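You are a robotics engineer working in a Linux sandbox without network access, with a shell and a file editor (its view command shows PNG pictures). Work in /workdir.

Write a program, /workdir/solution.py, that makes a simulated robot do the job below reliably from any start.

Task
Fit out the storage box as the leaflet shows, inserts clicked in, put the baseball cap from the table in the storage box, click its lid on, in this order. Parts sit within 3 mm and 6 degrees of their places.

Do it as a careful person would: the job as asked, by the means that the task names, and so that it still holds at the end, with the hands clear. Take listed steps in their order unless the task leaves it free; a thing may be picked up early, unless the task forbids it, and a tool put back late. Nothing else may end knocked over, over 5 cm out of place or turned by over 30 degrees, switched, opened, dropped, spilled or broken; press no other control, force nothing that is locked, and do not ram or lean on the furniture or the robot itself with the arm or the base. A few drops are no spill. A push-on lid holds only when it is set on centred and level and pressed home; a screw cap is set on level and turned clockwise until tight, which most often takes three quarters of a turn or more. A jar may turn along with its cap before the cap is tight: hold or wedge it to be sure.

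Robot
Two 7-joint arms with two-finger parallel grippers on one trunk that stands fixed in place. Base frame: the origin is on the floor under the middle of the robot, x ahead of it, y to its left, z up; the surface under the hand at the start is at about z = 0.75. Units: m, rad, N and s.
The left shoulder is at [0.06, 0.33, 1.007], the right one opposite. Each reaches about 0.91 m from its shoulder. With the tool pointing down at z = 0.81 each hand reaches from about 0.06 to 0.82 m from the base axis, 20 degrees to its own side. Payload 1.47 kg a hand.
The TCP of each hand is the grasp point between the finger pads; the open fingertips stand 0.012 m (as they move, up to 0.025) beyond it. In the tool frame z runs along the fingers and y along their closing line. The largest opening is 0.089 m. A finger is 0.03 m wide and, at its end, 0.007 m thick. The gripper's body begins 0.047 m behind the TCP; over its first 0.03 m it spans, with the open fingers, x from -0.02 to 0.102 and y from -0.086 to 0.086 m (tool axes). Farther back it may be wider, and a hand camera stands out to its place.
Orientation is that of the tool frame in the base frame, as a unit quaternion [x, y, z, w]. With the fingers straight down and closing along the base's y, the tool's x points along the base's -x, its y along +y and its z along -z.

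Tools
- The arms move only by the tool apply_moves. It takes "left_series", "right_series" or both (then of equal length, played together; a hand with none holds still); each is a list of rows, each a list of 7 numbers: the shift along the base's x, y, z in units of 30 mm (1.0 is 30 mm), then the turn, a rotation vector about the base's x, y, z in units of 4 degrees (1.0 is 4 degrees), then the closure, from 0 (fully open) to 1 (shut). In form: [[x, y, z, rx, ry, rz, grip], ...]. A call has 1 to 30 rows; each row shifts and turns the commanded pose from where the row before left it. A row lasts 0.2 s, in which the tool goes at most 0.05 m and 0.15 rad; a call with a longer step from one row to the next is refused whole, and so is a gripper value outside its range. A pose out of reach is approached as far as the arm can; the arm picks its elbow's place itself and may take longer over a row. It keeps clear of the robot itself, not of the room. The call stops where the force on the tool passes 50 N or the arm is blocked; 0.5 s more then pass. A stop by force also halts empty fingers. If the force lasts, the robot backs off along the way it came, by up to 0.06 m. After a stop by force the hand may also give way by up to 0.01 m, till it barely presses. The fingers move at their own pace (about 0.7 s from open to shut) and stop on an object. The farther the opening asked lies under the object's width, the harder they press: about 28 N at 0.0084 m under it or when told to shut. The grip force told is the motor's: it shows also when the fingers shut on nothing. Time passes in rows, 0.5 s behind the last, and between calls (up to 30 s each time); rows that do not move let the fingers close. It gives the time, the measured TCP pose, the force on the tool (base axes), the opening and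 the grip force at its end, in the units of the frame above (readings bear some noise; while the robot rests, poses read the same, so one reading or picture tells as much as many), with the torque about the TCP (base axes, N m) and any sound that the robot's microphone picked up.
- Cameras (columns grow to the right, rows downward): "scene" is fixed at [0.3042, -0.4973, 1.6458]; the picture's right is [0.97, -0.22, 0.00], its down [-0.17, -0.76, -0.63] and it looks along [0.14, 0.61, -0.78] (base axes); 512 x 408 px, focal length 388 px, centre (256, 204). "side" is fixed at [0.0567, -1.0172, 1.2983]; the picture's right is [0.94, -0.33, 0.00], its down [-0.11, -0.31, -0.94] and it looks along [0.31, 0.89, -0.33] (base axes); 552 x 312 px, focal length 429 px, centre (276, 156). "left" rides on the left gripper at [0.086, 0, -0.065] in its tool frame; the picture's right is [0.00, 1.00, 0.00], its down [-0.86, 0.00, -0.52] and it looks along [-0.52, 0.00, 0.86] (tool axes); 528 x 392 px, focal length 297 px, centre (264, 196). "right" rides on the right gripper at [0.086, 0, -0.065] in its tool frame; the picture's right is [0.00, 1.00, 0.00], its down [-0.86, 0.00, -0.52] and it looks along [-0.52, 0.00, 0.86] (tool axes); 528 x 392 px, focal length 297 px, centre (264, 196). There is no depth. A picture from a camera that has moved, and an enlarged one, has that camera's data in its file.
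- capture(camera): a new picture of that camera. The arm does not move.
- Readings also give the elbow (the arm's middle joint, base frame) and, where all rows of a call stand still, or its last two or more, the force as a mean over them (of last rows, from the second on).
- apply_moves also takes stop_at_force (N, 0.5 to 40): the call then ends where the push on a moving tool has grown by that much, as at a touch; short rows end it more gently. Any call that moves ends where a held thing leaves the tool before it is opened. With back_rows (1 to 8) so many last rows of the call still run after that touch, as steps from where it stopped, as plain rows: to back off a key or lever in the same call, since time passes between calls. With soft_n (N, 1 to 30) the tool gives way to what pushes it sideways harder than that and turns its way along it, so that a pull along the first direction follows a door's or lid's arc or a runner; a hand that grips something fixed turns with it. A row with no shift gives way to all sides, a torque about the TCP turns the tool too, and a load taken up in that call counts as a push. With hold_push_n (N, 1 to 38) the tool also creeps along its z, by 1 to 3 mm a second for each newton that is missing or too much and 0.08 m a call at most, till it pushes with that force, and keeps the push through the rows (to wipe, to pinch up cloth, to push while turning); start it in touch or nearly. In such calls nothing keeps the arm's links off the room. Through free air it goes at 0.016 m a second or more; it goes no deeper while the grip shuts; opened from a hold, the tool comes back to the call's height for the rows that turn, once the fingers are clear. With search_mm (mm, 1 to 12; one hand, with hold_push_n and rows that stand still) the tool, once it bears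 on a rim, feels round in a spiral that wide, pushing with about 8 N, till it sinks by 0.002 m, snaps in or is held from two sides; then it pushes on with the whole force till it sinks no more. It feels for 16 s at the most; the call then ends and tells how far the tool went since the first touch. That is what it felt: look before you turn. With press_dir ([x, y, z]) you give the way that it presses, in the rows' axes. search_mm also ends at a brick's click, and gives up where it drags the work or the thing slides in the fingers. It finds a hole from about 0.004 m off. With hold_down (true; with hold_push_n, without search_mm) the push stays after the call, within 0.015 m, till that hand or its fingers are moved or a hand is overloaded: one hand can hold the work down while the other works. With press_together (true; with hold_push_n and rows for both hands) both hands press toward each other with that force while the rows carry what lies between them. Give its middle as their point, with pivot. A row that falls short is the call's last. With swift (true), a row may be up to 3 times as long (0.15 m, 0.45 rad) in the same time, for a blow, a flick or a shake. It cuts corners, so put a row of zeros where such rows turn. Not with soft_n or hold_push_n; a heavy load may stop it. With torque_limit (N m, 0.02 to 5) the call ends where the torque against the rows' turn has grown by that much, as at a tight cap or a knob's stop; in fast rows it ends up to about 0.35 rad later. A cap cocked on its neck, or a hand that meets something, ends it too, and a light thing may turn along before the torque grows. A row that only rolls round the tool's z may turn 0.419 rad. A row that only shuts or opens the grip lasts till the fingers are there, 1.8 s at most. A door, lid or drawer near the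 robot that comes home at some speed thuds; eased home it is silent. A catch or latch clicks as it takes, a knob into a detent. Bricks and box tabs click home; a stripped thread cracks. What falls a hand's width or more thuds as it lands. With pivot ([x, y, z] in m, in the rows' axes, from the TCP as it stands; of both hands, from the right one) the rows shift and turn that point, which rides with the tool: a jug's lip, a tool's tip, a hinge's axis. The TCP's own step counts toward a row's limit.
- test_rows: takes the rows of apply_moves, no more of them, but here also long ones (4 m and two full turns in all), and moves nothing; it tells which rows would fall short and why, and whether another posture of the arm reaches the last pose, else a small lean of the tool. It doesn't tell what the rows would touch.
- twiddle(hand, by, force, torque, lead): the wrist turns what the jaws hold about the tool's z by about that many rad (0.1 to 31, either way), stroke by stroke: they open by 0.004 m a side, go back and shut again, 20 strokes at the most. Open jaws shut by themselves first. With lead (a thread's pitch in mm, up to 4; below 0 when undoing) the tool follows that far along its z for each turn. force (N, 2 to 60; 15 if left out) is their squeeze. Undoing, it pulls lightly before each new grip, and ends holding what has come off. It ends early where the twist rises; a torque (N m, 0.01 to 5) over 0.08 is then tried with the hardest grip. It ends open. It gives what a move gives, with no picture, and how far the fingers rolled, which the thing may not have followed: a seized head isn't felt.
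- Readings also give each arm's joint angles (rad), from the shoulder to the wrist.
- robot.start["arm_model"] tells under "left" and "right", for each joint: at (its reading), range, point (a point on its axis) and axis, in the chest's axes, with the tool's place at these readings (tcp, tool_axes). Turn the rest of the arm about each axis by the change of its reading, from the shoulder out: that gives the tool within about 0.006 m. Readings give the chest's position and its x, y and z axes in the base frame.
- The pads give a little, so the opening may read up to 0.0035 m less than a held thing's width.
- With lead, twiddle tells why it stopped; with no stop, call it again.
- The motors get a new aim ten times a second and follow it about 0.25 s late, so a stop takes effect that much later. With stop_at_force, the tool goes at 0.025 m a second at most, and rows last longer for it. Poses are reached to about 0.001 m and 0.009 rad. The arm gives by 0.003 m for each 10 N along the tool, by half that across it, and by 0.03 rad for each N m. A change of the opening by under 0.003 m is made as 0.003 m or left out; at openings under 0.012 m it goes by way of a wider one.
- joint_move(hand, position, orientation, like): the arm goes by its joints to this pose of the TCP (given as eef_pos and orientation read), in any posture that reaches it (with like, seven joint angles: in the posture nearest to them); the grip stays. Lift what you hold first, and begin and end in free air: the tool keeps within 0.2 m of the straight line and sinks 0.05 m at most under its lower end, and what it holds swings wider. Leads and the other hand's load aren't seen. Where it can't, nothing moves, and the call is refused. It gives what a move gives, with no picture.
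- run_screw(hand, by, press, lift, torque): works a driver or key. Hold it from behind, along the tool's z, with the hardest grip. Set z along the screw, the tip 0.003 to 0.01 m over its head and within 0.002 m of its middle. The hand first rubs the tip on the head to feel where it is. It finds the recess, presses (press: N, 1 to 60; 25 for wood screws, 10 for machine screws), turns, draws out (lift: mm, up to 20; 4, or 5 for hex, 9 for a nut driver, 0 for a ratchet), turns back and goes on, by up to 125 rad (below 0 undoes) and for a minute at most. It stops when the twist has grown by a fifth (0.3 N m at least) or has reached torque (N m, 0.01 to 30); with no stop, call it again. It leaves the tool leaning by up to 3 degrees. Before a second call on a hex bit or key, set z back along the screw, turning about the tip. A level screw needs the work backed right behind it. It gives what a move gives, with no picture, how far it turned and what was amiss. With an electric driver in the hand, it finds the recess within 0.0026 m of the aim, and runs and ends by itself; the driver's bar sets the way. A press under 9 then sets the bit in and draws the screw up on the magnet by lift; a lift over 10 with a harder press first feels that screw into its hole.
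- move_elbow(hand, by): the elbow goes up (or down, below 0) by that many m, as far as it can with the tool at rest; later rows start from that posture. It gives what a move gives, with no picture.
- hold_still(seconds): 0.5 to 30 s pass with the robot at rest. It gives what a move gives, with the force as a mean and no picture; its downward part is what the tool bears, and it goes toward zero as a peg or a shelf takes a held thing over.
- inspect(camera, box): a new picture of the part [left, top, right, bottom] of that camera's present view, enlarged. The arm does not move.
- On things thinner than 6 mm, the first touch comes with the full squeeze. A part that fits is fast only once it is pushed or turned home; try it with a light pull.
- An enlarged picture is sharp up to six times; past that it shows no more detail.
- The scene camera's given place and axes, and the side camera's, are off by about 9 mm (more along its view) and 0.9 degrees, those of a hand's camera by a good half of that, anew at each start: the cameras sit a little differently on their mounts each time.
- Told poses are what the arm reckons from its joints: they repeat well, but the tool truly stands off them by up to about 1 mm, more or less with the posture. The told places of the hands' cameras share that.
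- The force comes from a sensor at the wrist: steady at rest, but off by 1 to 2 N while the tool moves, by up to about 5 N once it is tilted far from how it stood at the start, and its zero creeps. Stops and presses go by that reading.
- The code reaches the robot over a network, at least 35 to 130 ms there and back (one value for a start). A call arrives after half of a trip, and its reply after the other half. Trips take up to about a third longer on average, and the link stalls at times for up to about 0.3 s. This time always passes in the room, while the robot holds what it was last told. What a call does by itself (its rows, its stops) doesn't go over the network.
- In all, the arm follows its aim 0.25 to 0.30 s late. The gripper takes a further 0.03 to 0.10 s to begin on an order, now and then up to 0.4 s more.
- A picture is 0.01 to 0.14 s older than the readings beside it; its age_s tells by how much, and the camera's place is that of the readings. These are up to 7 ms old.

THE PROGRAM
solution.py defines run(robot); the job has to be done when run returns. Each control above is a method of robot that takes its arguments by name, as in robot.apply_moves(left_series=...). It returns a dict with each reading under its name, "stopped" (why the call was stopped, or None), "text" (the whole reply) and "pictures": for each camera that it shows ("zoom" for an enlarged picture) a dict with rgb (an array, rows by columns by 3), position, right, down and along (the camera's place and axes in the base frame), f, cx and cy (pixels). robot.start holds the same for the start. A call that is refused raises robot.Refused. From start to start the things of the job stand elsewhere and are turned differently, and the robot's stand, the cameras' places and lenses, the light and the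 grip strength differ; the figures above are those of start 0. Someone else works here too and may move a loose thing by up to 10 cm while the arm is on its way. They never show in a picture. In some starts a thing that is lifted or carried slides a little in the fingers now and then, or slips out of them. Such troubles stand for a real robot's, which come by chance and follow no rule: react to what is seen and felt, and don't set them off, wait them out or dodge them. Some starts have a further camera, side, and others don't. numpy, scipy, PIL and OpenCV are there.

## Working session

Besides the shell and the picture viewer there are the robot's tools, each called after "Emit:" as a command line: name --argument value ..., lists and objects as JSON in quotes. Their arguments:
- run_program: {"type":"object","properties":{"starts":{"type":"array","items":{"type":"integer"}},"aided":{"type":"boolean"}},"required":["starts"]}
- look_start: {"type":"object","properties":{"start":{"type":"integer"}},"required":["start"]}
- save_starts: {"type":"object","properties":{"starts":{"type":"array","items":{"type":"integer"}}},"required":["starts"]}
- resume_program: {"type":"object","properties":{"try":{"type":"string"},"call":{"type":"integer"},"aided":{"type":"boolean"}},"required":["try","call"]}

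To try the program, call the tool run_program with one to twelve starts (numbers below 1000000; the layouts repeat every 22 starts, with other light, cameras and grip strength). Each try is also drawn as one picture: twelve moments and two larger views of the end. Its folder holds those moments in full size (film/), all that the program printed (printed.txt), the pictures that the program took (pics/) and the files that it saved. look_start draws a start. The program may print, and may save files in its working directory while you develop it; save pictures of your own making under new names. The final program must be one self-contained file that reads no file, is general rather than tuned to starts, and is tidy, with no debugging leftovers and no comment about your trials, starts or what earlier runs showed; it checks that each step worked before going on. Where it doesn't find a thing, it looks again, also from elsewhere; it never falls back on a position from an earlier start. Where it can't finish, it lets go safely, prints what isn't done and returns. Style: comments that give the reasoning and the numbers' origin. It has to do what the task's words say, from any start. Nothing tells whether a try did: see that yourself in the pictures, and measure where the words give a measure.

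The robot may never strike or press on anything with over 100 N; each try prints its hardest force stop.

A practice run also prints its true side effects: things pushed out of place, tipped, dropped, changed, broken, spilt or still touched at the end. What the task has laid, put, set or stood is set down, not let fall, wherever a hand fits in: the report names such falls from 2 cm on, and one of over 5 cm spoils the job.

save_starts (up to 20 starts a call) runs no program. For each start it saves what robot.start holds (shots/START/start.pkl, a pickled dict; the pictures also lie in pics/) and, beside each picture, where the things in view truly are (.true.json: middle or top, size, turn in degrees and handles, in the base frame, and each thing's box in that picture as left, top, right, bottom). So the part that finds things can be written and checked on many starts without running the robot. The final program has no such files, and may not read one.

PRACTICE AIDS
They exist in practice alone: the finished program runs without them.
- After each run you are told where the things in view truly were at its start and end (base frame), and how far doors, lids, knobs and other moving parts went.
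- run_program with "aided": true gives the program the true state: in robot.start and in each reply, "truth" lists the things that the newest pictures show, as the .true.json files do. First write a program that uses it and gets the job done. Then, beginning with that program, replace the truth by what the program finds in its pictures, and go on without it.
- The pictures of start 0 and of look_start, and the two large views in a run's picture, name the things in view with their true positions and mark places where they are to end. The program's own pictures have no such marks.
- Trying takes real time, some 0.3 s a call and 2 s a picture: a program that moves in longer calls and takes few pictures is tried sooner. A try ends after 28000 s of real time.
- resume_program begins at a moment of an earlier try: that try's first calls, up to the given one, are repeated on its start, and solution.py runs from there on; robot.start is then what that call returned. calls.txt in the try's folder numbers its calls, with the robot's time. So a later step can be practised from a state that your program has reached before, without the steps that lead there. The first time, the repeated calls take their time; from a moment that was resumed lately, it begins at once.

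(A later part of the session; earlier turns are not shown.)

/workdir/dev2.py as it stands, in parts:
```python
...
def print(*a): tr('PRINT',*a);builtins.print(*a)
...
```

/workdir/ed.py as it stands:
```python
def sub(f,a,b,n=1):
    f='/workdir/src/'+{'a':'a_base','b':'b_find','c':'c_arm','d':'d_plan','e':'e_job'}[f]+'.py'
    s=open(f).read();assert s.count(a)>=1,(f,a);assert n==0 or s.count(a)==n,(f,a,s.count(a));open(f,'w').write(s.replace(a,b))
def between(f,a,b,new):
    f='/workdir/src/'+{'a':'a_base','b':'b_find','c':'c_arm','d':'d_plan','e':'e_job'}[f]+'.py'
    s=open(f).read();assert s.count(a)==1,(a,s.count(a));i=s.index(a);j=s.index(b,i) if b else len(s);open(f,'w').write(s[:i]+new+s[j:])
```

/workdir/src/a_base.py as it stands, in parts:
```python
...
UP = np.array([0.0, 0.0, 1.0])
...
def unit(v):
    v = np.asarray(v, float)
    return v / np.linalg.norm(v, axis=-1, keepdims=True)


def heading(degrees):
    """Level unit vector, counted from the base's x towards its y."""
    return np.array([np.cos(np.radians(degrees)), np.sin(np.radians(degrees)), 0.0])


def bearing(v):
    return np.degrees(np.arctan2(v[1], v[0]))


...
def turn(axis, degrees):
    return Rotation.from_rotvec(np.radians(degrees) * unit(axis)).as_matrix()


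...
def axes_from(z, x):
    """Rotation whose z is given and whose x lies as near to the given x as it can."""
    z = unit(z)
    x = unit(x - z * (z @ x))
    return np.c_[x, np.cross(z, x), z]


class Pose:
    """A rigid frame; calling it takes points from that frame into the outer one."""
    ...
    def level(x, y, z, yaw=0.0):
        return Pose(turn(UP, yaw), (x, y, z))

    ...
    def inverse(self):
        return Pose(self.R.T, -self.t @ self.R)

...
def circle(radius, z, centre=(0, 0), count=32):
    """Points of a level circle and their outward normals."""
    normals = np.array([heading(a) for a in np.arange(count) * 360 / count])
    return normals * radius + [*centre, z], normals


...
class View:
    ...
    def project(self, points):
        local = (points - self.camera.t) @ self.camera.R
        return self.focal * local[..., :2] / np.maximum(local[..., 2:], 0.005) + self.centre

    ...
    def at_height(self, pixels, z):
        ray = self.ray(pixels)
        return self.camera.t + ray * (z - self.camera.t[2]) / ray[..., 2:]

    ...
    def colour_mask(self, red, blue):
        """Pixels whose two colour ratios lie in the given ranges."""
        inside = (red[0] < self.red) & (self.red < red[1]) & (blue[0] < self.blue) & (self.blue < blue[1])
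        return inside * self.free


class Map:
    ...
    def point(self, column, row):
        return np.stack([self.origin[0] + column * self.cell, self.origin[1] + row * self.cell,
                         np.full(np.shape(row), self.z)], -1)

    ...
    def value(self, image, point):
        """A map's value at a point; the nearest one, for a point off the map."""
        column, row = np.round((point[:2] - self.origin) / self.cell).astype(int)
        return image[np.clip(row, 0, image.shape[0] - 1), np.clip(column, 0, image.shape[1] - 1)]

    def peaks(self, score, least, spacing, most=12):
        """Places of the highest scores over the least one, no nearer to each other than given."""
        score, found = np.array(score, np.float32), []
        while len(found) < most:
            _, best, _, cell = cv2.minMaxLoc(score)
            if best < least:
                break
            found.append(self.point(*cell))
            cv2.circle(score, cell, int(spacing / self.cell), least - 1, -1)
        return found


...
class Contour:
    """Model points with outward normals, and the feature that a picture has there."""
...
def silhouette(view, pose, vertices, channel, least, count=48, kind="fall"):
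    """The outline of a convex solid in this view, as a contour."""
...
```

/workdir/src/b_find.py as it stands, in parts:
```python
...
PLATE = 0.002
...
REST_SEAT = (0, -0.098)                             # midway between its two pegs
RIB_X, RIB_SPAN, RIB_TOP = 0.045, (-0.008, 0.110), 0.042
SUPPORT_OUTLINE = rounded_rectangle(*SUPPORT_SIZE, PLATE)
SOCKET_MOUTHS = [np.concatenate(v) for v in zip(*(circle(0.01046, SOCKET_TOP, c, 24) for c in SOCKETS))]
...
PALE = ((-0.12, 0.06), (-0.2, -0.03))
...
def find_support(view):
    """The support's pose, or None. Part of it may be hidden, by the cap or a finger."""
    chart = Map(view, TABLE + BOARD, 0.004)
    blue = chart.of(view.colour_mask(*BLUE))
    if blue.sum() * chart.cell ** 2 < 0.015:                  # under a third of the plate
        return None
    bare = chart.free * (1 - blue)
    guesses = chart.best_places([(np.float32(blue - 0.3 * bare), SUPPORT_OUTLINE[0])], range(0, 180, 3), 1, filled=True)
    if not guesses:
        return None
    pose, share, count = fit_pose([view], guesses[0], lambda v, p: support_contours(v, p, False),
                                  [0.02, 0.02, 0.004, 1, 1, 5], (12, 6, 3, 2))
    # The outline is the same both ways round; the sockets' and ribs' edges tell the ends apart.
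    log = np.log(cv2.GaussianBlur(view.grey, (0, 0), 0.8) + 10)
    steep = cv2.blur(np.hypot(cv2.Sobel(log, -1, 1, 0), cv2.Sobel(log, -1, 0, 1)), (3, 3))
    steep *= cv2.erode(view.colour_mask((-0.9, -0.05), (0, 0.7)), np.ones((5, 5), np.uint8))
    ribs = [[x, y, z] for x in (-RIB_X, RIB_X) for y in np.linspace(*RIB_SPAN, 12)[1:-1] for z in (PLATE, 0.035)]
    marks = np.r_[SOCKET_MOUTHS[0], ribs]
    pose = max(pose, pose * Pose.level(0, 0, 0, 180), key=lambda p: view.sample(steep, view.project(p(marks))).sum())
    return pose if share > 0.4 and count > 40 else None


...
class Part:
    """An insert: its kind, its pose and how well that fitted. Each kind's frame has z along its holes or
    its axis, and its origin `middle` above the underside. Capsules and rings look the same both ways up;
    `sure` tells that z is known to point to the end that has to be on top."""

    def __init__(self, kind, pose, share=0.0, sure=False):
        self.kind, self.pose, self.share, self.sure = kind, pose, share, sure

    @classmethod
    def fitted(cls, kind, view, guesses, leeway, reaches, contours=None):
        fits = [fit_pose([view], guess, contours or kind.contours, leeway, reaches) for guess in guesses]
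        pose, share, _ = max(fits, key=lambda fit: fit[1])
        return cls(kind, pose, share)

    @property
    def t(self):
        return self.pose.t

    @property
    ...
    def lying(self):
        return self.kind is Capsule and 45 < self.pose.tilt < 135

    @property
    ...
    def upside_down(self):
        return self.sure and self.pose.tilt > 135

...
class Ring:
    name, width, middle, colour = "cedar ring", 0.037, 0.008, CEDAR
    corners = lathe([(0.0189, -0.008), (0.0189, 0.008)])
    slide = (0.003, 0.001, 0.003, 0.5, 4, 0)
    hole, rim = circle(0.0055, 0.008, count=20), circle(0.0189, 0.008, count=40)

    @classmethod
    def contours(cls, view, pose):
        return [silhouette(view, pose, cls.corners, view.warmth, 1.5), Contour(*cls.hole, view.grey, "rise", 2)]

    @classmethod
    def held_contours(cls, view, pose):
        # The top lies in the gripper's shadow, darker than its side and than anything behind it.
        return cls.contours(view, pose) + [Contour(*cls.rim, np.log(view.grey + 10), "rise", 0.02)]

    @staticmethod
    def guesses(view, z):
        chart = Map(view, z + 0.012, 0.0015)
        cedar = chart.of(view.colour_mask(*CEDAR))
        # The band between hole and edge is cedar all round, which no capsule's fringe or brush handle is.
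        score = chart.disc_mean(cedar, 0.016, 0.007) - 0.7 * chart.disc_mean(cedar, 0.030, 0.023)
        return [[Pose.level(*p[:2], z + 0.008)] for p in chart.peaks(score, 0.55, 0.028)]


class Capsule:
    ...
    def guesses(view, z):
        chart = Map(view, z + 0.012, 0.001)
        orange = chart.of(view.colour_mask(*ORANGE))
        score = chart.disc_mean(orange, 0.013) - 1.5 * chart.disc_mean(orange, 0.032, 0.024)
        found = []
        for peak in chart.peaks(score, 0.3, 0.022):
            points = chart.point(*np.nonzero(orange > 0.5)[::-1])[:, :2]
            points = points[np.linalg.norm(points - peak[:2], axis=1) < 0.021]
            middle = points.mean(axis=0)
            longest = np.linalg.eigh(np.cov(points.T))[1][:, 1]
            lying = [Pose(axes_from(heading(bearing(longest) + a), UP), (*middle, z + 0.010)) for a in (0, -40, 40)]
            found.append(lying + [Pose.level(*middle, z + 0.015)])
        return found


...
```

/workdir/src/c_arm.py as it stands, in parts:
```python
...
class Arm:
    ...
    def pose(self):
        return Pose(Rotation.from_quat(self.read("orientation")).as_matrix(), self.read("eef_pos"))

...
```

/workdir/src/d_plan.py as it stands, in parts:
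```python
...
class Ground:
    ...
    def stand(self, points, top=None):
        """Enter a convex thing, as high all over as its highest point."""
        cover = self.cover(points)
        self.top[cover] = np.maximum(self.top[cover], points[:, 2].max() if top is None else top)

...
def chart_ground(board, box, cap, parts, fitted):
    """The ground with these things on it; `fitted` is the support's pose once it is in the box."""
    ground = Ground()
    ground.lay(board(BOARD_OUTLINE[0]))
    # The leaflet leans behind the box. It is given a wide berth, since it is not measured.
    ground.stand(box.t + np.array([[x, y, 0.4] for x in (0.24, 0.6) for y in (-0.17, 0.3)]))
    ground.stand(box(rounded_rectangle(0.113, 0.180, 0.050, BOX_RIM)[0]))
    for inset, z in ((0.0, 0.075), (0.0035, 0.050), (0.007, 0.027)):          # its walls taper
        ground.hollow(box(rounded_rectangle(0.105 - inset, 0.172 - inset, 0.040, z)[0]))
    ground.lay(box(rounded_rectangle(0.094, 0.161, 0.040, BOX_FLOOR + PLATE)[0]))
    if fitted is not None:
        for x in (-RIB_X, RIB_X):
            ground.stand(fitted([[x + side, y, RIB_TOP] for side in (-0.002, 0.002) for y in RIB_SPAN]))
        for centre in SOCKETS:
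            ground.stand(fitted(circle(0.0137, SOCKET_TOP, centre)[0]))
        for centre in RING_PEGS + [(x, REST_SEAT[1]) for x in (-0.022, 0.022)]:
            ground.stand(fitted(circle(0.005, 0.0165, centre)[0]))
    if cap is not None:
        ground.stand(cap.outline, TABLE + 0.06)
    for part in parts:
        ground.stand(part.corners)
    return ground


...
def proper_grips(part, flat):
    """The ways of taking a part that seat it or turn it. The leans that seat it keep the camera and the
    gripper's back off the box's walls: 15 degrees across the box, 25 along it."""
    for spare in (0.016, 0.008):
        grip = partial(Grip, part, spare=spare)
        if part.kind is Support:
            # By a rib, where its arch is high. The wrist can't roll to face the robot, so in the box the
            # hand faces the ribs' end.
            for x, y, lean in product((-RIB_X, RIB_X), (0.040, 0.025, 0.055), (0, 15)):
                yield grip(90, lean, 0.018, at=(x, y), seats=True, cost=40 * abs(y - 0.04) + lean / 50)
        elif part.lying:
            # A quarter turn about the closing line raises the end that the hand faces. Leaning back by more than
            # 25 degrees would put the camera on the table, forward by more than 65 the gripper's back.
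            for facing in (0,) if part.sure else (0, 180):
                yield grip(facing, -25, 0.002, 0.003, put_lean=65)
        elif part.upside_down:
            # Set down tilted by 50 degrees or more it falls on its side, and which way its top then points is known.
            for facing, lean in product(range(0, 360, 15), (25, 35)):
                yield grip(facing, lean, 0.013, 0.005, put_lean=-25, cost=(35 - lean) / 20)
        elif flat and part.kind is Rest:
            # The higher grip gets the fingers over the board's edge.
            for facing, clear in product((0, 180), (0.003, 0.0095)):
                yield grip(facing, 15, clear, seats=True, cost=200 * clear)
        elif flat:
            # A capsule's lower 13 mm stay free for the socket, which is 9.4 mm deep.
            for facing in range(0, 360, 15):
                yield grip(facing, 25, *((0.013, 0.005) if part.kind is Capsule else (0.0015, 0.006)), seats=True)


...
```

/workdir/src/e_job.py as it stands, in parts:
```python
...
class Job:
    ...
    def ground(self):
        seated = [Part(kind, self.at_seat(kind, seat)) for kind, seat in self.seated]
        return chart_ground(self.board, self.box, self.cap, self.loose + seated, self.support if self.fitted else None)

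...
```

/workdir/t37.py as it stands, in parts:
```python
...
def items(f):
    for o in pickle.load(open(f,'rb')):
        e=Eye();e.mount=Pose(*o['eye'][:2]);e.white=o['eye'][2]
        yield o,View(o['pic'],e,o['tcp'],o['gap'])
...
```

```bash
cd /workdir && ls runs | tail -30 | tr '\n' ' '; echo; for d in runs/040_*; do echo "$d $(tail -2 $d/trace.txt | cut -c1-60 | tr '\n' '|') slips: $(grep -c 'PRINT.*slipped' $d/trace.txt)"; done; grep -h 'PRINT' runs/040_*/trace.txt | grep -v 'check\|cap pinch\|cap in box\|PRINT lid\|The box is' | cut -c12-140 | sort | uniq -c | sort -rn | head -30; ls runs/040_start34
```

```text
025_start9 026_start2 027_start2 028_start9 029_start9 030_start9 031_start9 032_start9 033_start9 034_start9 035_start9 036_start9 037_start0 037_start1 037_start2 037_start3 038_start0 039_start0 040_start24 040_start26 040_start28 040_start30 040_start31 040_start32 040_start34 040_start36 040_start38 040_start40 040_start42 040_start43 
runs/040_start24  626  948.5 PRINT The box is fitted out, the cap is in it an| 626  948.5 cpu 33| slips: 0
runs/040_start26  802 1200.6 PRINT The box is fitted out, the cap is in it an| 802 1200.6 cpu 33| slips: 0
runs/040_start28  601  920.2 PRINT The box is fitted out, the cap is in it an| 601  920.2 cpu 30| slips: 0
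runs/040_start30  753 1172.3 PRINT The box is fitted out, the cap is in it an| 753 1172.3 cpu 35| slips: 0
runs/040_start31  532  872.4 PRINT Not done: fitting a drying capsule; fittin| 532  872.4 cpu 25| slips: 0
runs/040_start32  673 1096.2 PRINT Not done: clicking the lid on| 673 1096.2 cpu 181| slips: 0
runs/040_start34  522  824.8 PRINT The box is fitted out, the cap is in it an| 522  824.8 cpu 29| slips: 2
runs/040_start36  665 1075.4 PRINT The box is fitted out, the cap is in it an| 665 1075.4 cpu 133| slips: 0
runs/040_start38  703 1098.7 PRINT The box is fitted out, the cap is in it an| 703 1098.7 cpu 91| slips: 0
runs/040_start40  744 1154.2 PRINT The box is fitted out, the cap is in it an| 744 1154.2 cpu 49| slips: 0
runs/040_start42  502  746.0 PRINT The box is fitted out, the cap is in it an| 502  746.0 cpu 28| slips: 0
runs/040_start43  166  215.8 PRINT Not done: fitting a brim rest; fitting a c| 166  215.8 cpu 18| slips: 0
      9  PRINT fitting a drying capsule: the drying capsule doesn't click in this way up
      6  PRINT clicking the lid on: the lid is nowhere to be seen
      3  PRINT fitting a drying capsule: the support is no longer where it was
      3  PRINT fitting a drying capsule: the drying capsule is no longer where it was
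      3  PRINT fitting a brim rest: the brim rest is nowhere to be seen
      2  PRINT fitting a drying capsule: the left hand stopped 18 mm short (out of reach)
      2  PRINT fitting a drying capsule: the drying capsule doesn't go into its seat
      1  PRINT putting in the cap: the cap is no longer where it was
      1  PRINT fitting a drying capsule: what the right hand held has slipped out
      1  PRINT fitting a drying capsule: the right hand stopped 5 mm short (out of reach)
      1  PRINT fitting a drying capsule: the left hand stopped 19 mm short (out of reach)
      1  PRINT fitting a drying capsule: the left hand stopped 18 mm short (stopped in row 9 (left hand): the arm was blocked (hand on so
      1  PRINT fitting a drying capsule: the left hand stopped 13 mm short (stopped in row 11 (left hand): the arm was blocked (forearm o
      1  PRINT fitting a drying capsule: the left hand stopped 13 mm short (stopped in row 10 (left hand): the arm was blocked (hand on s
      1  PRINT fitting a drying capsule, letting go: what the right hand held has slipped out
      1  PRINT fitting a cedar ring: the cedar ring is no longer where it was
      1  PRINT fitting a brim rest: the brim rest doesn't go into its seat
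      1  PRINT Not done: clicking the lid on
calls.txt
film
film.png
log.pkl
pics
printed.txt
solution.py
trace.txt
```

```bash
cd /workdir && cat ed.py t14.py t26.py t27.py | head -150; cat tv.sh; cat off.py
```

```text
def sub(f,a,b,n=1):
    f='/workdir/src/'+{'a':'a_base','b':'b_find','c':'c_arm','d':'d_plan','e':'e_job'}[f]+'.py'
    s=open(f).read();assert s.count(a)>=1,(f,a);assert n==0 or s.count(a)==n,(f,a,s.count(a));open(f,'w').write(s.replace(a,b))
def between(f,a,b,new):
    f='/workdir/src/'+{'a':'a_base','b':'b_find','c':'c_arm','d':'d_plan','e':'e_job'}[f]+'.py'
    s=open(f).read();assert s.count(a)==1,(a,s.count(a));i=s.index(a);j=s.index(b,i) if b else len(s);open(f,'w').write(s[:i]+new+s[j:])
import glob,pickle,time,sys
for f in sorted(glob.glob('/workdir/src/[abcd]_*.py')): exec(compile(open(f).read(),f,'exec'))
from lay import *
np.set_printoptions(precision=3,suppress=True,linewidth=170)
class Rb: start=pickle.load(open('shots/0/start.pkl','rb'))
rd=dict(Rb.start,stopped=None);L,R=Arm(Rb,'left',rd),Arm(Rb,'right',rd)
K={k.name:k for k in(Rest,Ring,Capsule)}
def world(s):
    T=layout(s);b,l,u,c,bd=[one(T,n) for n in('storage box','box lid','crown support','baseball cap','cap storage board')]
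    board=Pose.level(*bd['centre'][:2],TABLE,bd['yaw']);box=Pose.level(*b['centre'][:2],TABLE,b['yaw'])
    cap=Cap(np.array(c['corners']),np.array(c['centre']),0)
    sup=Part(Support,Pose.level(*u['centre'][:2],u['centre'][2]-.021,u['yaw']))
    parts=[]
    for t in T:
        if t['name'] in K:
            k=K[t['name']];Rr=turn(UP,t['yaw'])
            if k is Capsule and 45<t['tilt']<135: Rr=Rr@turn([1,0,0],90)
            elif min(t['tilt'],180-t['tilt'])>2: Rr=Rr@turn([1,0,0],t['tilt'])
            parts.append(Part(k,Pose(Rr,t['centre'])))
    return board,box,cap,sup,parts,l
if __name__=='__main__':
  for s in map(int,sys.argv[1:]) if sys.argv[1:] else range(22):
    board,box,cap,sup,parts,l=world(s);out=[];t0=time.time()
    for kind in(Support,Rest,Ring,Ring,Capsule,Capsule):
        c=[p for p in parts if p.kind is kind]
        if kind is not Support and not c: out.append('none');continue
        part=sup if kind is Support else max(c,key=lambda p:p.pose.t[1])
        if part in parts: parts.remove(part)
        g=chart_ground(board,box,cap,parts,None);o=kind.__name__[:3]+':'
        for _ in range(3):
            grip=next(free_grips(L,part,g,True),None)
            if grip: o+='L%.0f'%L.roll(g.stance(part)*grip.tool);break
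            done=False
            for arm in (L,R) if part.pose.t[1]>-.05 else (R,L):
                for k,grip in zip(range(4),free_grips(arm,part,g,False)):
                    spot=free_spot(arm,L,kind,grip.held,grip.put_lean,g,board.t[0]-.06)
                    if spot: done=True;break
                if done: break
            if not done: o+='FAIL';break
            P=spot*grip.held;part=Part(kind,P);o+='%s(%.2f,%.2f)%s>'%(arm.side[0],*P.t[:2],'lying' if part.lying else '')
        out.append(o)
    edge=round((l['centre'][1]+.085)/.05)*.05;lid=Pose.level(*l['centre'][:2],TABLE,l['yaw'])
    try:
        pl,gr=plan_lid(L,lid,box,edge);out.append('lid %s a%.0f'%((pl.t-lid.t)[:2],90-bearing(gr.R[:,2])))
    except Trouble: out.append('lid FAIL')
    print(s,' '.join(out),'%.0fs'%(time.time()-t0),flush=True)
import sys;A=sys.argv[1:];sys.argv=sys.argv[:1]
exec(open('t14.py').read().split("if __name__")[0])
import cv2
rng=np.random.default_rng(int(A[0]));res=[]
def place(kind,box,sup,g,inside):
    for _ in range(999):
        if inside: x,y=rng.uniform(-.09,.09),rng.uniform(-.16,.16)
        else: x,y=rng.uniform(-.17,.19),rng.uniform(-.25,.12)
        P=box*Pose.level(x,y,0,rng.uniform(0,360))
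        z=TABLE+BOX_FLOOR+PLATE if inside else float(g.floor_at(P.t)) 
        if not inside and z>TABLE+.0081: z=TABLE
        lying=kind is Capsule and rng.random()<.85
        p=Part(kind,Pose(P.R@turn([1,0,0],90*lying),(*P.t[:2],z+(.01 if lying else kind.middle))))
        c=box.inverse()(p.corners);q=np.abs(c[:,:2])-[.055,.122]
        d=np.linalg.norm(np.maximum(q,0),axis=1)+np.minimum(q.max(1),0)   # distance from the core
        if inside:
            pts=np.concatenate([p.pose(s*kind.corners) for s in(1,.75,.5,.25,0)])
            if d.max()>.037 or (g.top[tuple(g.cells(pts).T[::-1])]>z+.001)[np.tile(d,5)<.03].any(): continue
        else:
            if d.min()<.042 or d.min()>.10 or np.ptp(np.r_[g.floor_at(p.corners)[d>.06],z])>.001 or (g.top[tuple(g.cells(p.corners).T[::-1])]>z+.001)[d>.06].any(): continue
        return p,(x,y)
for n in range(int(A[1])):
    s=rng.integers(22);board,box,cap,sup,parts,l=world(s);fit=box.shifted(BOX_FLOOR*UP)
    kind=[Rest,Ring,Ring,Capsule,Capsule][n%5];inside=n%2==0
    done={Rest:[],Ring:[(Rest,REST_SEAT)],Capsule:[(Rest,REST_SEAT)]+[(Ring,p) for p in RING_PEGS]}[kind]
    seated=[Part(k,fit*Pose.level(*q,PLATE+k.middle)) for k,q in done]
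    others=[p for p in parts if p.kind is Capsule or p.kind is Ring and kind is Rest][:1 if kind is Capsule else 9]
    g=chart_ground(board,box,cap,others+seated,fit)
    r=place(kind,box,fit,g,inside)
    if r is None: continue
    p,xy=r;ok=''
    if any(gr.seats for gr in free_grips(L,p,g,proper_grips)): ok='seat'
    else:
        for arm in(L,R):
            G=list(islice(free_grips(arm,p,g,rough_grips),4))
            if G: ok='nospot'
            if any(free_spot(arm,[L,R],p,gr,g,board.t[0]-.06) for gr in G[:2]): ok='aside';break
    res.append((kind.__name__,inside,xy,ok,s,p.lying,wrap(bearing(p.pose.R[:,2] if p.lying else p.pose.R[:,0])-box.yaw,180)))
pickle.dump(res,open(f'v/mc{A[0]}.pkl','wb'))
import pickle,collections,numpy as np
R=sum((pickle.load(open(f'v/mc{k}.pkl','rb')) for k in(1,2)),[])
print(sorted(collections.Counter((r[0],r[1],r[3]) for r in R).items()))
for r in sorted(R,key=lambda r:r[:2]):
    if r[3] in('','nospot'): print(r[0],'in' if r[1] else 'out',np.round(np.array(r[2])*1e3),r[3],'L',r[4],r[5],round(r[6]))
#!/bin/bash
# tv.sh RUN from to [all]: trace lines between calls
f=$(ls runs/$1*/trace.txt | head -1)
if [ -z "$4" ]; then awk -v a=$2 -v b=$3 '$1>=a && $1<=b' $f | grep -v -E '^ *[0-9]+ +[0-9.]+ +(\. |> (note_parts|look_at|search|track_support|in_hand|locate_)|< (note_parts|search|fetch))' | sed -E 's/ +/ /g' | cut -c1-${W:-170}
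else awk -v a=$2 -v b=$3 '$1>=a && $1<=b' $f | sed -E 's/ +/ /g' | cut -c1-${W:-170}; fi
import pickle,glob,time
for f in sorted(glob.glob('/workdir/src/[a-e]_*.py')): exec(compile(open(f).read(),f,'exec'))
from mont import mont
np.set_printoptions(precision=2,suppress=True,linewidth=170)
S=(0,1,2,3,4,5,6,7,9,10,14)
_c={}
def load(s,run='011'):
    if (s,run) in _c: return _c[s,run]
    D=pickle.load(open(f'/workdir/runs/{run}_start{s}/log.pkl','rb'));E={}
    for h in('left','right'):
        e=E[h]=Eye();ps=[c for c in D['log'] if c['cam']==h and c['f']<400 and c['last'][h+'_finger_gap']>.088]
        if not ps: continue
        e.ok=calibrate(e,ps[:3]);balance(e,ps[:2])
    for c in D['log']: c['v']=View(c,E[c['cam']],c['last'][c['cam']+'_eef_pos'],c['last'][c['cam']+'_finger_gap'])
    D['E']=E;_c[s,run]=D
    return D
def truth(c,name): return [t for t in c['read']['truth'] if t['name']==name and 'centre' in t]
def draw(v,pts,k=2,col=(255,255,0),im=None):
    im=cv2.resize(v.rgb,None,fx=k,fy=k,interpolation=cv2.INTER_CUBIC).clip(0,255).astype('u1') if im is None else im
    for u in v.project(pts): cv2.circle(im,tuple(np.round((u+.5)*k-.5).astype(int).tolist()),1,col,-1)
    return im
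def loadlog(run):
    D=pickle.load(open(f'/workdir/runs/{run}/log.pkl','rb'))['log']
    for c in D:
        last=[x for x in D if x['cam']==c['cam']][-1]['eye']
        e=Eye();e.mount=Pose(*last[:2]);e.white=last[2]
        c['v']=View(c,e,c['last'][c['cam']+'_eef_pos'],c['last'][c['cam']+'_finger_gap'])
    return D
```

```bash
cd /workdir && for f in runs/0{25,26,27,28,29,3*,40}_*/trace.txt; do grep -H 'left the tool' $f | sed -E 's/ +/ /g; s/runs\///; s/\/trace.txt//' | cut -c1-110; done | sort -u -k2,4 | head -40
```

```text
025_start2: 126 198.4 . l apply 6 [ 0.5073 -0.233 0.8187] F [ 0.1 -0.3 -0.3] g 0.0268 0.1 stopped in row 6 (le
037_start3: 231 339.7 . l apply 30 [ 0.4707 -0.1132 0.817 ] F [-0.7 0.5 0.6] g 0.0096 0.0 stopped in row 1 (le
025_start1: 233 322.4 . r apply 21 [ 0.5273 -0.2722 0.9595] F [0.2 0.4 0.7] g 0.0105 0.0 stopped in row 4 (rig
025_start9: 237 347.8 . l joint 0 [0.5197 0.1867 0.9616] F [0. 4.3 0.8] g 0.0269 0.1 stopped (left hand): the 
025_start1: 251 346.4 . r joint 0 [ 0.5409 -0.1097 0.9597] F [-3.4 9.3 1.4] g 0.0195 0.0 stopped (right hand):
037_start0: 271 417.1 . l apply 16 [0.573 0.3024 0.911 ] F [-0.1 -0.2 -0.9] g 0.0092 0.0 stopped in row 12 (le
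040_start34: 325 496.6 . r apply 30 [ 0.4002 -0.068 0.8128] F [ 1.3 -0.6 0. ] g 0.0105 0.1 stopped in row 6 (r
028_start9: 339 495.8 . l apply 25 [0.2758 0.5868 1.0071] F [-2.5 2.3 3.2] g 0.0 23.0 stopped in row 10 (left 
036_start9: 339 500.1 . l apply 26 [0.2771 0.5951 1.0487] F [-2.6 2.3 3.4] g 0.0 22.0 stopped in row 10 (left 
040_start34: 342 526.4 . r apply 30 [ 0.4019 -0.041 0.8181] F [ 0.2 -0.1 0.2] g 0.0095 0.2 stopped in row 12 (
032_start9: 347 498.3 . l apply 12 [0.443 0.2304 0.8975] F [-0.5 1.1 0.7] g 0.0264 0.0 stopped in row 9 (left 
037_start3: 363 555.0 . l apply 15 [0.5382 0.1319 0.8484] F [-1.3 0.8 0.6] g 0.0092 0.1 stopped in row 6 (left
037_start0: 69 110.0 . l apply 23 [0.4796 0.1308 0.8326] F [ 0.3 -0.3 0.3] g 0.0216 0.1 stopped in row 13 (lef
037_start3: 76 120.1 . l apply 23 [0.4699 0.1211 0.8695] F [-0.2 0.1 0.1] g 0.0221 0.0 stopped in row 14 (left
037_start0: 90 142.8 . l apply 5 [0.4598 0.0468 0.8178] F [ 0.1 -0.5 0.1] g 0.0224 0.1 stopped in row 5 (left 
```

```bash
cd /workdir && cp -r src src_v5 && python3 - <<'E'
from ed import *
sub('b','RIB_X, RIB_SPAN, RIB_TOP = 0.045, (-0.008, 0.110), 0.042\n',
 'RIBS = [np.array([[x, 0.051 - 0.059 * np.cos(a), PLATE + 0.040 * np.sin(a)] for a in np.linspace(0, np.pi, 15)])\n'
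 '        for x in (-0.045, 0.045)]                   # the crests of its two arches, which are 4 mm thick\n')
sub('b','''    ribs = [[x, y, z] for x in (-RIB_X, RIB_X) for y in np.linspace(*RIB_SPAN, 12)[1:-1] for z in (PLATE, 0.035)]
    marks = np.r_[SOCKET_MOUTHS[0], ribs]
''','''    crests = np.concatenate(RIBS)
    marks = np.r_[SOCKET_MOUTHS[0], crests, crests * [1, 1, 0]]
''')
sub('d','''        for x in (-RIB_X, RIB_X):
            ground.stand(fitted([[x + side, y, RIB_TOP] for side in (-0.002, 0.002) for y in RIB_SPAN]))
''','''        for rib, k in product(RIBS, range(14)):
            ground.stand(fitted(np.r_[rib[k:k + 2] - [0.002, 0, 0], rib[k:k + 2] + [0.002, 0, 0]]))
''')
sub('d','product((-RIB_X, RIB_X), (0.040','product((-RIB_X, RIB_X), (0.040',2)
sub('b','RIBS = [np','RIB_X = 0.045\nRIBS = [np')
sub('b','for x in (-0.045, 0.045)]                   #','for x in (-RIB_X, RIB_X)]                   #')
E
grep -n 'RIB_' src/*.py | cut -c1-150; (timeout 550 python3 t26.py 1 150 & timeout 550 python3 t26.py 2 150; wait); python3 t27.py
```

```text
src/b_find.py:15:RIB_X = 0.045
src/b_find.py:17:        for x in (-RIB_X, RIB_X)]                   # the crests of its two arches, which are 4 mm thick
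src/d_plan.py:151:            for x, y, lean in product((-RIB_X, RIB_X), (0.040, 0.025, 0.055), (0, 15)):
src/d_plan.py:176:        for x, y, facing, lean, spare in product((-RIB_X, RIB_X), (0.040, 0.025, 0.055), (90, -90), (0, 15, -15), spares):
[(('Capsule', False, ''), 2), (('Capsule', False, 'aside'), 50), (('Capsule', False, 'seat'), 8), (('Capsule', True, ''), 11), (('Capsule', True, 'aside'), 49), (('Rest', False, ''), 6), (('Rest', False, 'aside'), 19), (('Rest', False, 'seat'), 5), (('Rest', True, ''), 11), (('Rest', True, 'aside'), 19), (('Ring', False, ''), 2), (('Ring', False, 'aside'), 38), (('Ring', False, 'seat'), 20), (('Ring', True, ''), 1), (('Ring', True, 'aside'), 59)]
Capsule out [157.  88.]  L 7 True 8
Capsule out [137.   2.]  L 2 True 5
Capsule in [-30.  25.]  L 12 True 90
Capsule in [25. -5.]  L 13 True 71
Capsule in [-77.  74.]  L 20 True -69
Capsule in [-63.  40.]  L 15 True -82
Capsule in [-34. 120.]  L 8 True -17
Capsule in [69. 35.]  L 5 True 66
Capsule in [ 24. -23.]  L 10 True -54
Capsule in [-37. -12.]  L 2 True 66
Capsule in [  74. -109.]  L 1 True 5
Capsule in [ 19. -25.]  L 5 True -55
Capsule in [ 49. 143.]  L 11 True 34
Rest out [148.  95.]  L 13 False 56
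Rest out [-127. -205.]  L 9 False -61
Rest out [-138.   51.]  L 14 False 78
Rest out [160. 104.]  L 6 False -86
Rest out [ -55. -179.]  L 20 False -5
Rest out [-127.   83.]  L 21 False 78
Rest in [ 19. 121.]  L 4 False 6
Rest in [ 50. -26.]  L 5 False -75
Rest in [-71. -57.]  L 20 False -86
Rest in [ -29. -132.]  L 7 False -5
Rest in [ -16. -121.]  L 18 False -17
Rest in [-52. -78.]  L 13 False -85
Rest in [69. 74.]  L 5 False -86
Rest in [ 14. 137.]  L 2 False -4
Rest in [   9. -132.]  L 20 False -11
Rest in [  47. -101.]  L 15 False 85
Rest in [-29. 129.]  L 12 False 13
Ring out [145. 113.]  L 4 False 41
Ring out [140.  90.]  L 19 False -57
Ring in [71. 86.]  L 21 False 8
```

```bash
cd /workdir && python3 - <<'E'
from ed import *
# ---- finders
sub('a','''    def peaks(self, score''','''    def blob(self, mask, point, radius):
        """The middle of what a mask holds near a point, and the bearing of its longest extent."""
        points = self.point(*np.nonzero(mask > 0.5)[::-1])[:, :2]
        points = points[np.linalg.norm(points - point[:2], axis=1) < radius]
        return points.mean(axis=0), bearing(np.linalg.eigh(np.cov(points.T))[1][:, 1])

    def peaks(self, score''')
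sub('b','''        return self.kind is Capsule and 45 < self.pose.tilt < 135
''','''        """Whether it is a cylinder on its round side. A ring, being flat, has to be nearer to that to stay there."""
        return abs(self.pose.tilt - 90) < {Capsule: 45, Ring: 30}.get(self.kind, 0)
''')
sub('b','''        return self.sure and self.pose.tilt > 135''','''        return self.sure and not self.lying and self.pose.tilt > 90''')
between('b','''    hole, rim = circle(0.0055''','''    @classmethod
    def held_contours(cls, view, pose):
        # The top''','''    rim = circle(0.0189, 0.008, count=40)

    @classmethod
    def contours(cls, view, pose):
        face = unit(pose.inverse()(view.camera.t))[2]
        hole = Contour(*circle(0.0055, np.copysign(0.008, face), count=20), view.grey, "rise", 2)
        return [silhouette(view, pose, cls.corners, view.warmth, 1.5)] + [hole] * int(abs(face) > 0.45)

''')
sub('b','''        return [[Pose.level(*p[:2], z + 0.008)] for p in chart.peaks(score, 0.55, 0.028)]
''','''        found = []
        for peak in chart.peaks(score, 0.3, 0.028):
            found.append([Pose.level(*peak[:2], z + 0.008)] * int(chart.value(score, peak) > 0.55))
            # One that has fallen may lean on something or stand on edge, and then looks narrower.
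            middle, longest = chart.blob(cedar, peak, 0.025)
            for tilt in (25, -25, 55, -55, 90) if chart.value(score, peak) < 0.8 else ():
                found[-1].append(Pose(turn(heading(longest), tilt), view.at_height(view.project(np.r_[middle, chart.z]), z + 0.018)))
        return found
''')
between('b','''            points = chart.point(*np.nonzero(orange > 0.5)''','''            found.append(lying +''','''            middle, longest = chart.blob(orange, peak, 0.021)
            lying = [Pose(axes_from(heading(longest + a), UP), (*middle, z + 0.010)) for a in (0, -40, 40)]
''')
E
cat t39.py | head -30; ls runs | grep -c start
```

```text
from t37 import *
E=[]
for o,v in items('rests.pkl'):
    l=o['l'];P=[Part.fitted(Rest, v, g, [0.004, 0.004, 0.004, 6, 6, 6], (4, 2, 2)) for g in Rest.guesses(v,.754)]
    g=[p for p in P if apart(p.t,l['centre'])<.015];b=[(np.round(p.t[:2],2),round(p.share,2)) for p in P if p not in g and p.share>.5]
    if g: p=max(g,key=lambda p:p.share);e=(p.t-l['centre'])*1e3;E.append(np.r_[e,p.share,p.pose.tilt-l['tilt']])
    if not any(x in o['tag'] for x in('pick','put_cap','lid')) and 'start40' not in o['run'] and (not g or b or p.share<.8 or np.abs(e[:2]).max()>3.5 or abs(E[-1][4])>4.5): print(o['run'],o['k'],o['tag'][-25:],'h%.2f'%v.camera.t[2],l['centre'],l['tilt'],g and E[-1],b,flush=True)
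E=np.array(E);print(len(E),E.mean(0),E.std(0))
69
```

```bash
cd /workdir && head -12 t37.py; ls -la *.pkl | head; cat > t40.py <<'E'
from t37 import *
ims=[]
for n,(o,v) in enumerate(items('rests.pkl')):
    if n%9 or not any(x in o['tag'] for x in('seek','check','track','locate_sup')): continue
    u=v.project(np.array(o['l']['centre'])).astype(int)
    if not(90<u[0]<430 and 90<u[1]<300): continue
    c=v.rgb[u[1]-90:u[1]+90,u[0]-90:u[0]+90];m=v.colour_mask(*PALE)[u[1]-90:u[1]+90,u[0]-90:u[0]+90]
    ims.append(np.vstack([c,np.dstack([m*255]*3)]).astype('u1'))
    if len(ims)==14: break
print(len(ims));ims+=[ims[0]*0]*(14-len(ims))
cv2.imwrite('v/a.png',np.vstack([np.hstack(ims[:7]),np.hstack(ims[7:])])[...,::-1])
E
python3 t40.py
```

```text
from off import *
def items(f):
    for o in pickle.load(open(f,'rb')):
        e=Eye();e.mount=Pose(*o['eye'][:2]);e.white=o['eye'][2]
        yield o,View(o['pic'],e,o['tcp'],o['gap'])
def in_hand(view,kind,held):
    tool=view.tool
    guesses = [tool * held.nudged(np.multiply(kind.slide, [k, k, 0, 0, 0, 0])) for k in (0, -1.5, 1.5)]
    return Part.fitted(kind, view, guesses, kind.slide, (10, 5, 2, 2), kind.held_contours)
def nominal(kind):
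    p=Part(kind,Pose.level(0,0,kind.middle));return next(proper_grips(p,True)).held
if __name__=='__main__':
-rw-r--r-- 1 agent agent  66501555 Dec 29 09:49 clear.pkl
-rw-r--r-- 1 agent agent 109093589 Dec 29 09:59 hands.pkl
-rw-r--r-- 1 agent agent  86636337 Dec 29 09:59 rests.pkl
11
```

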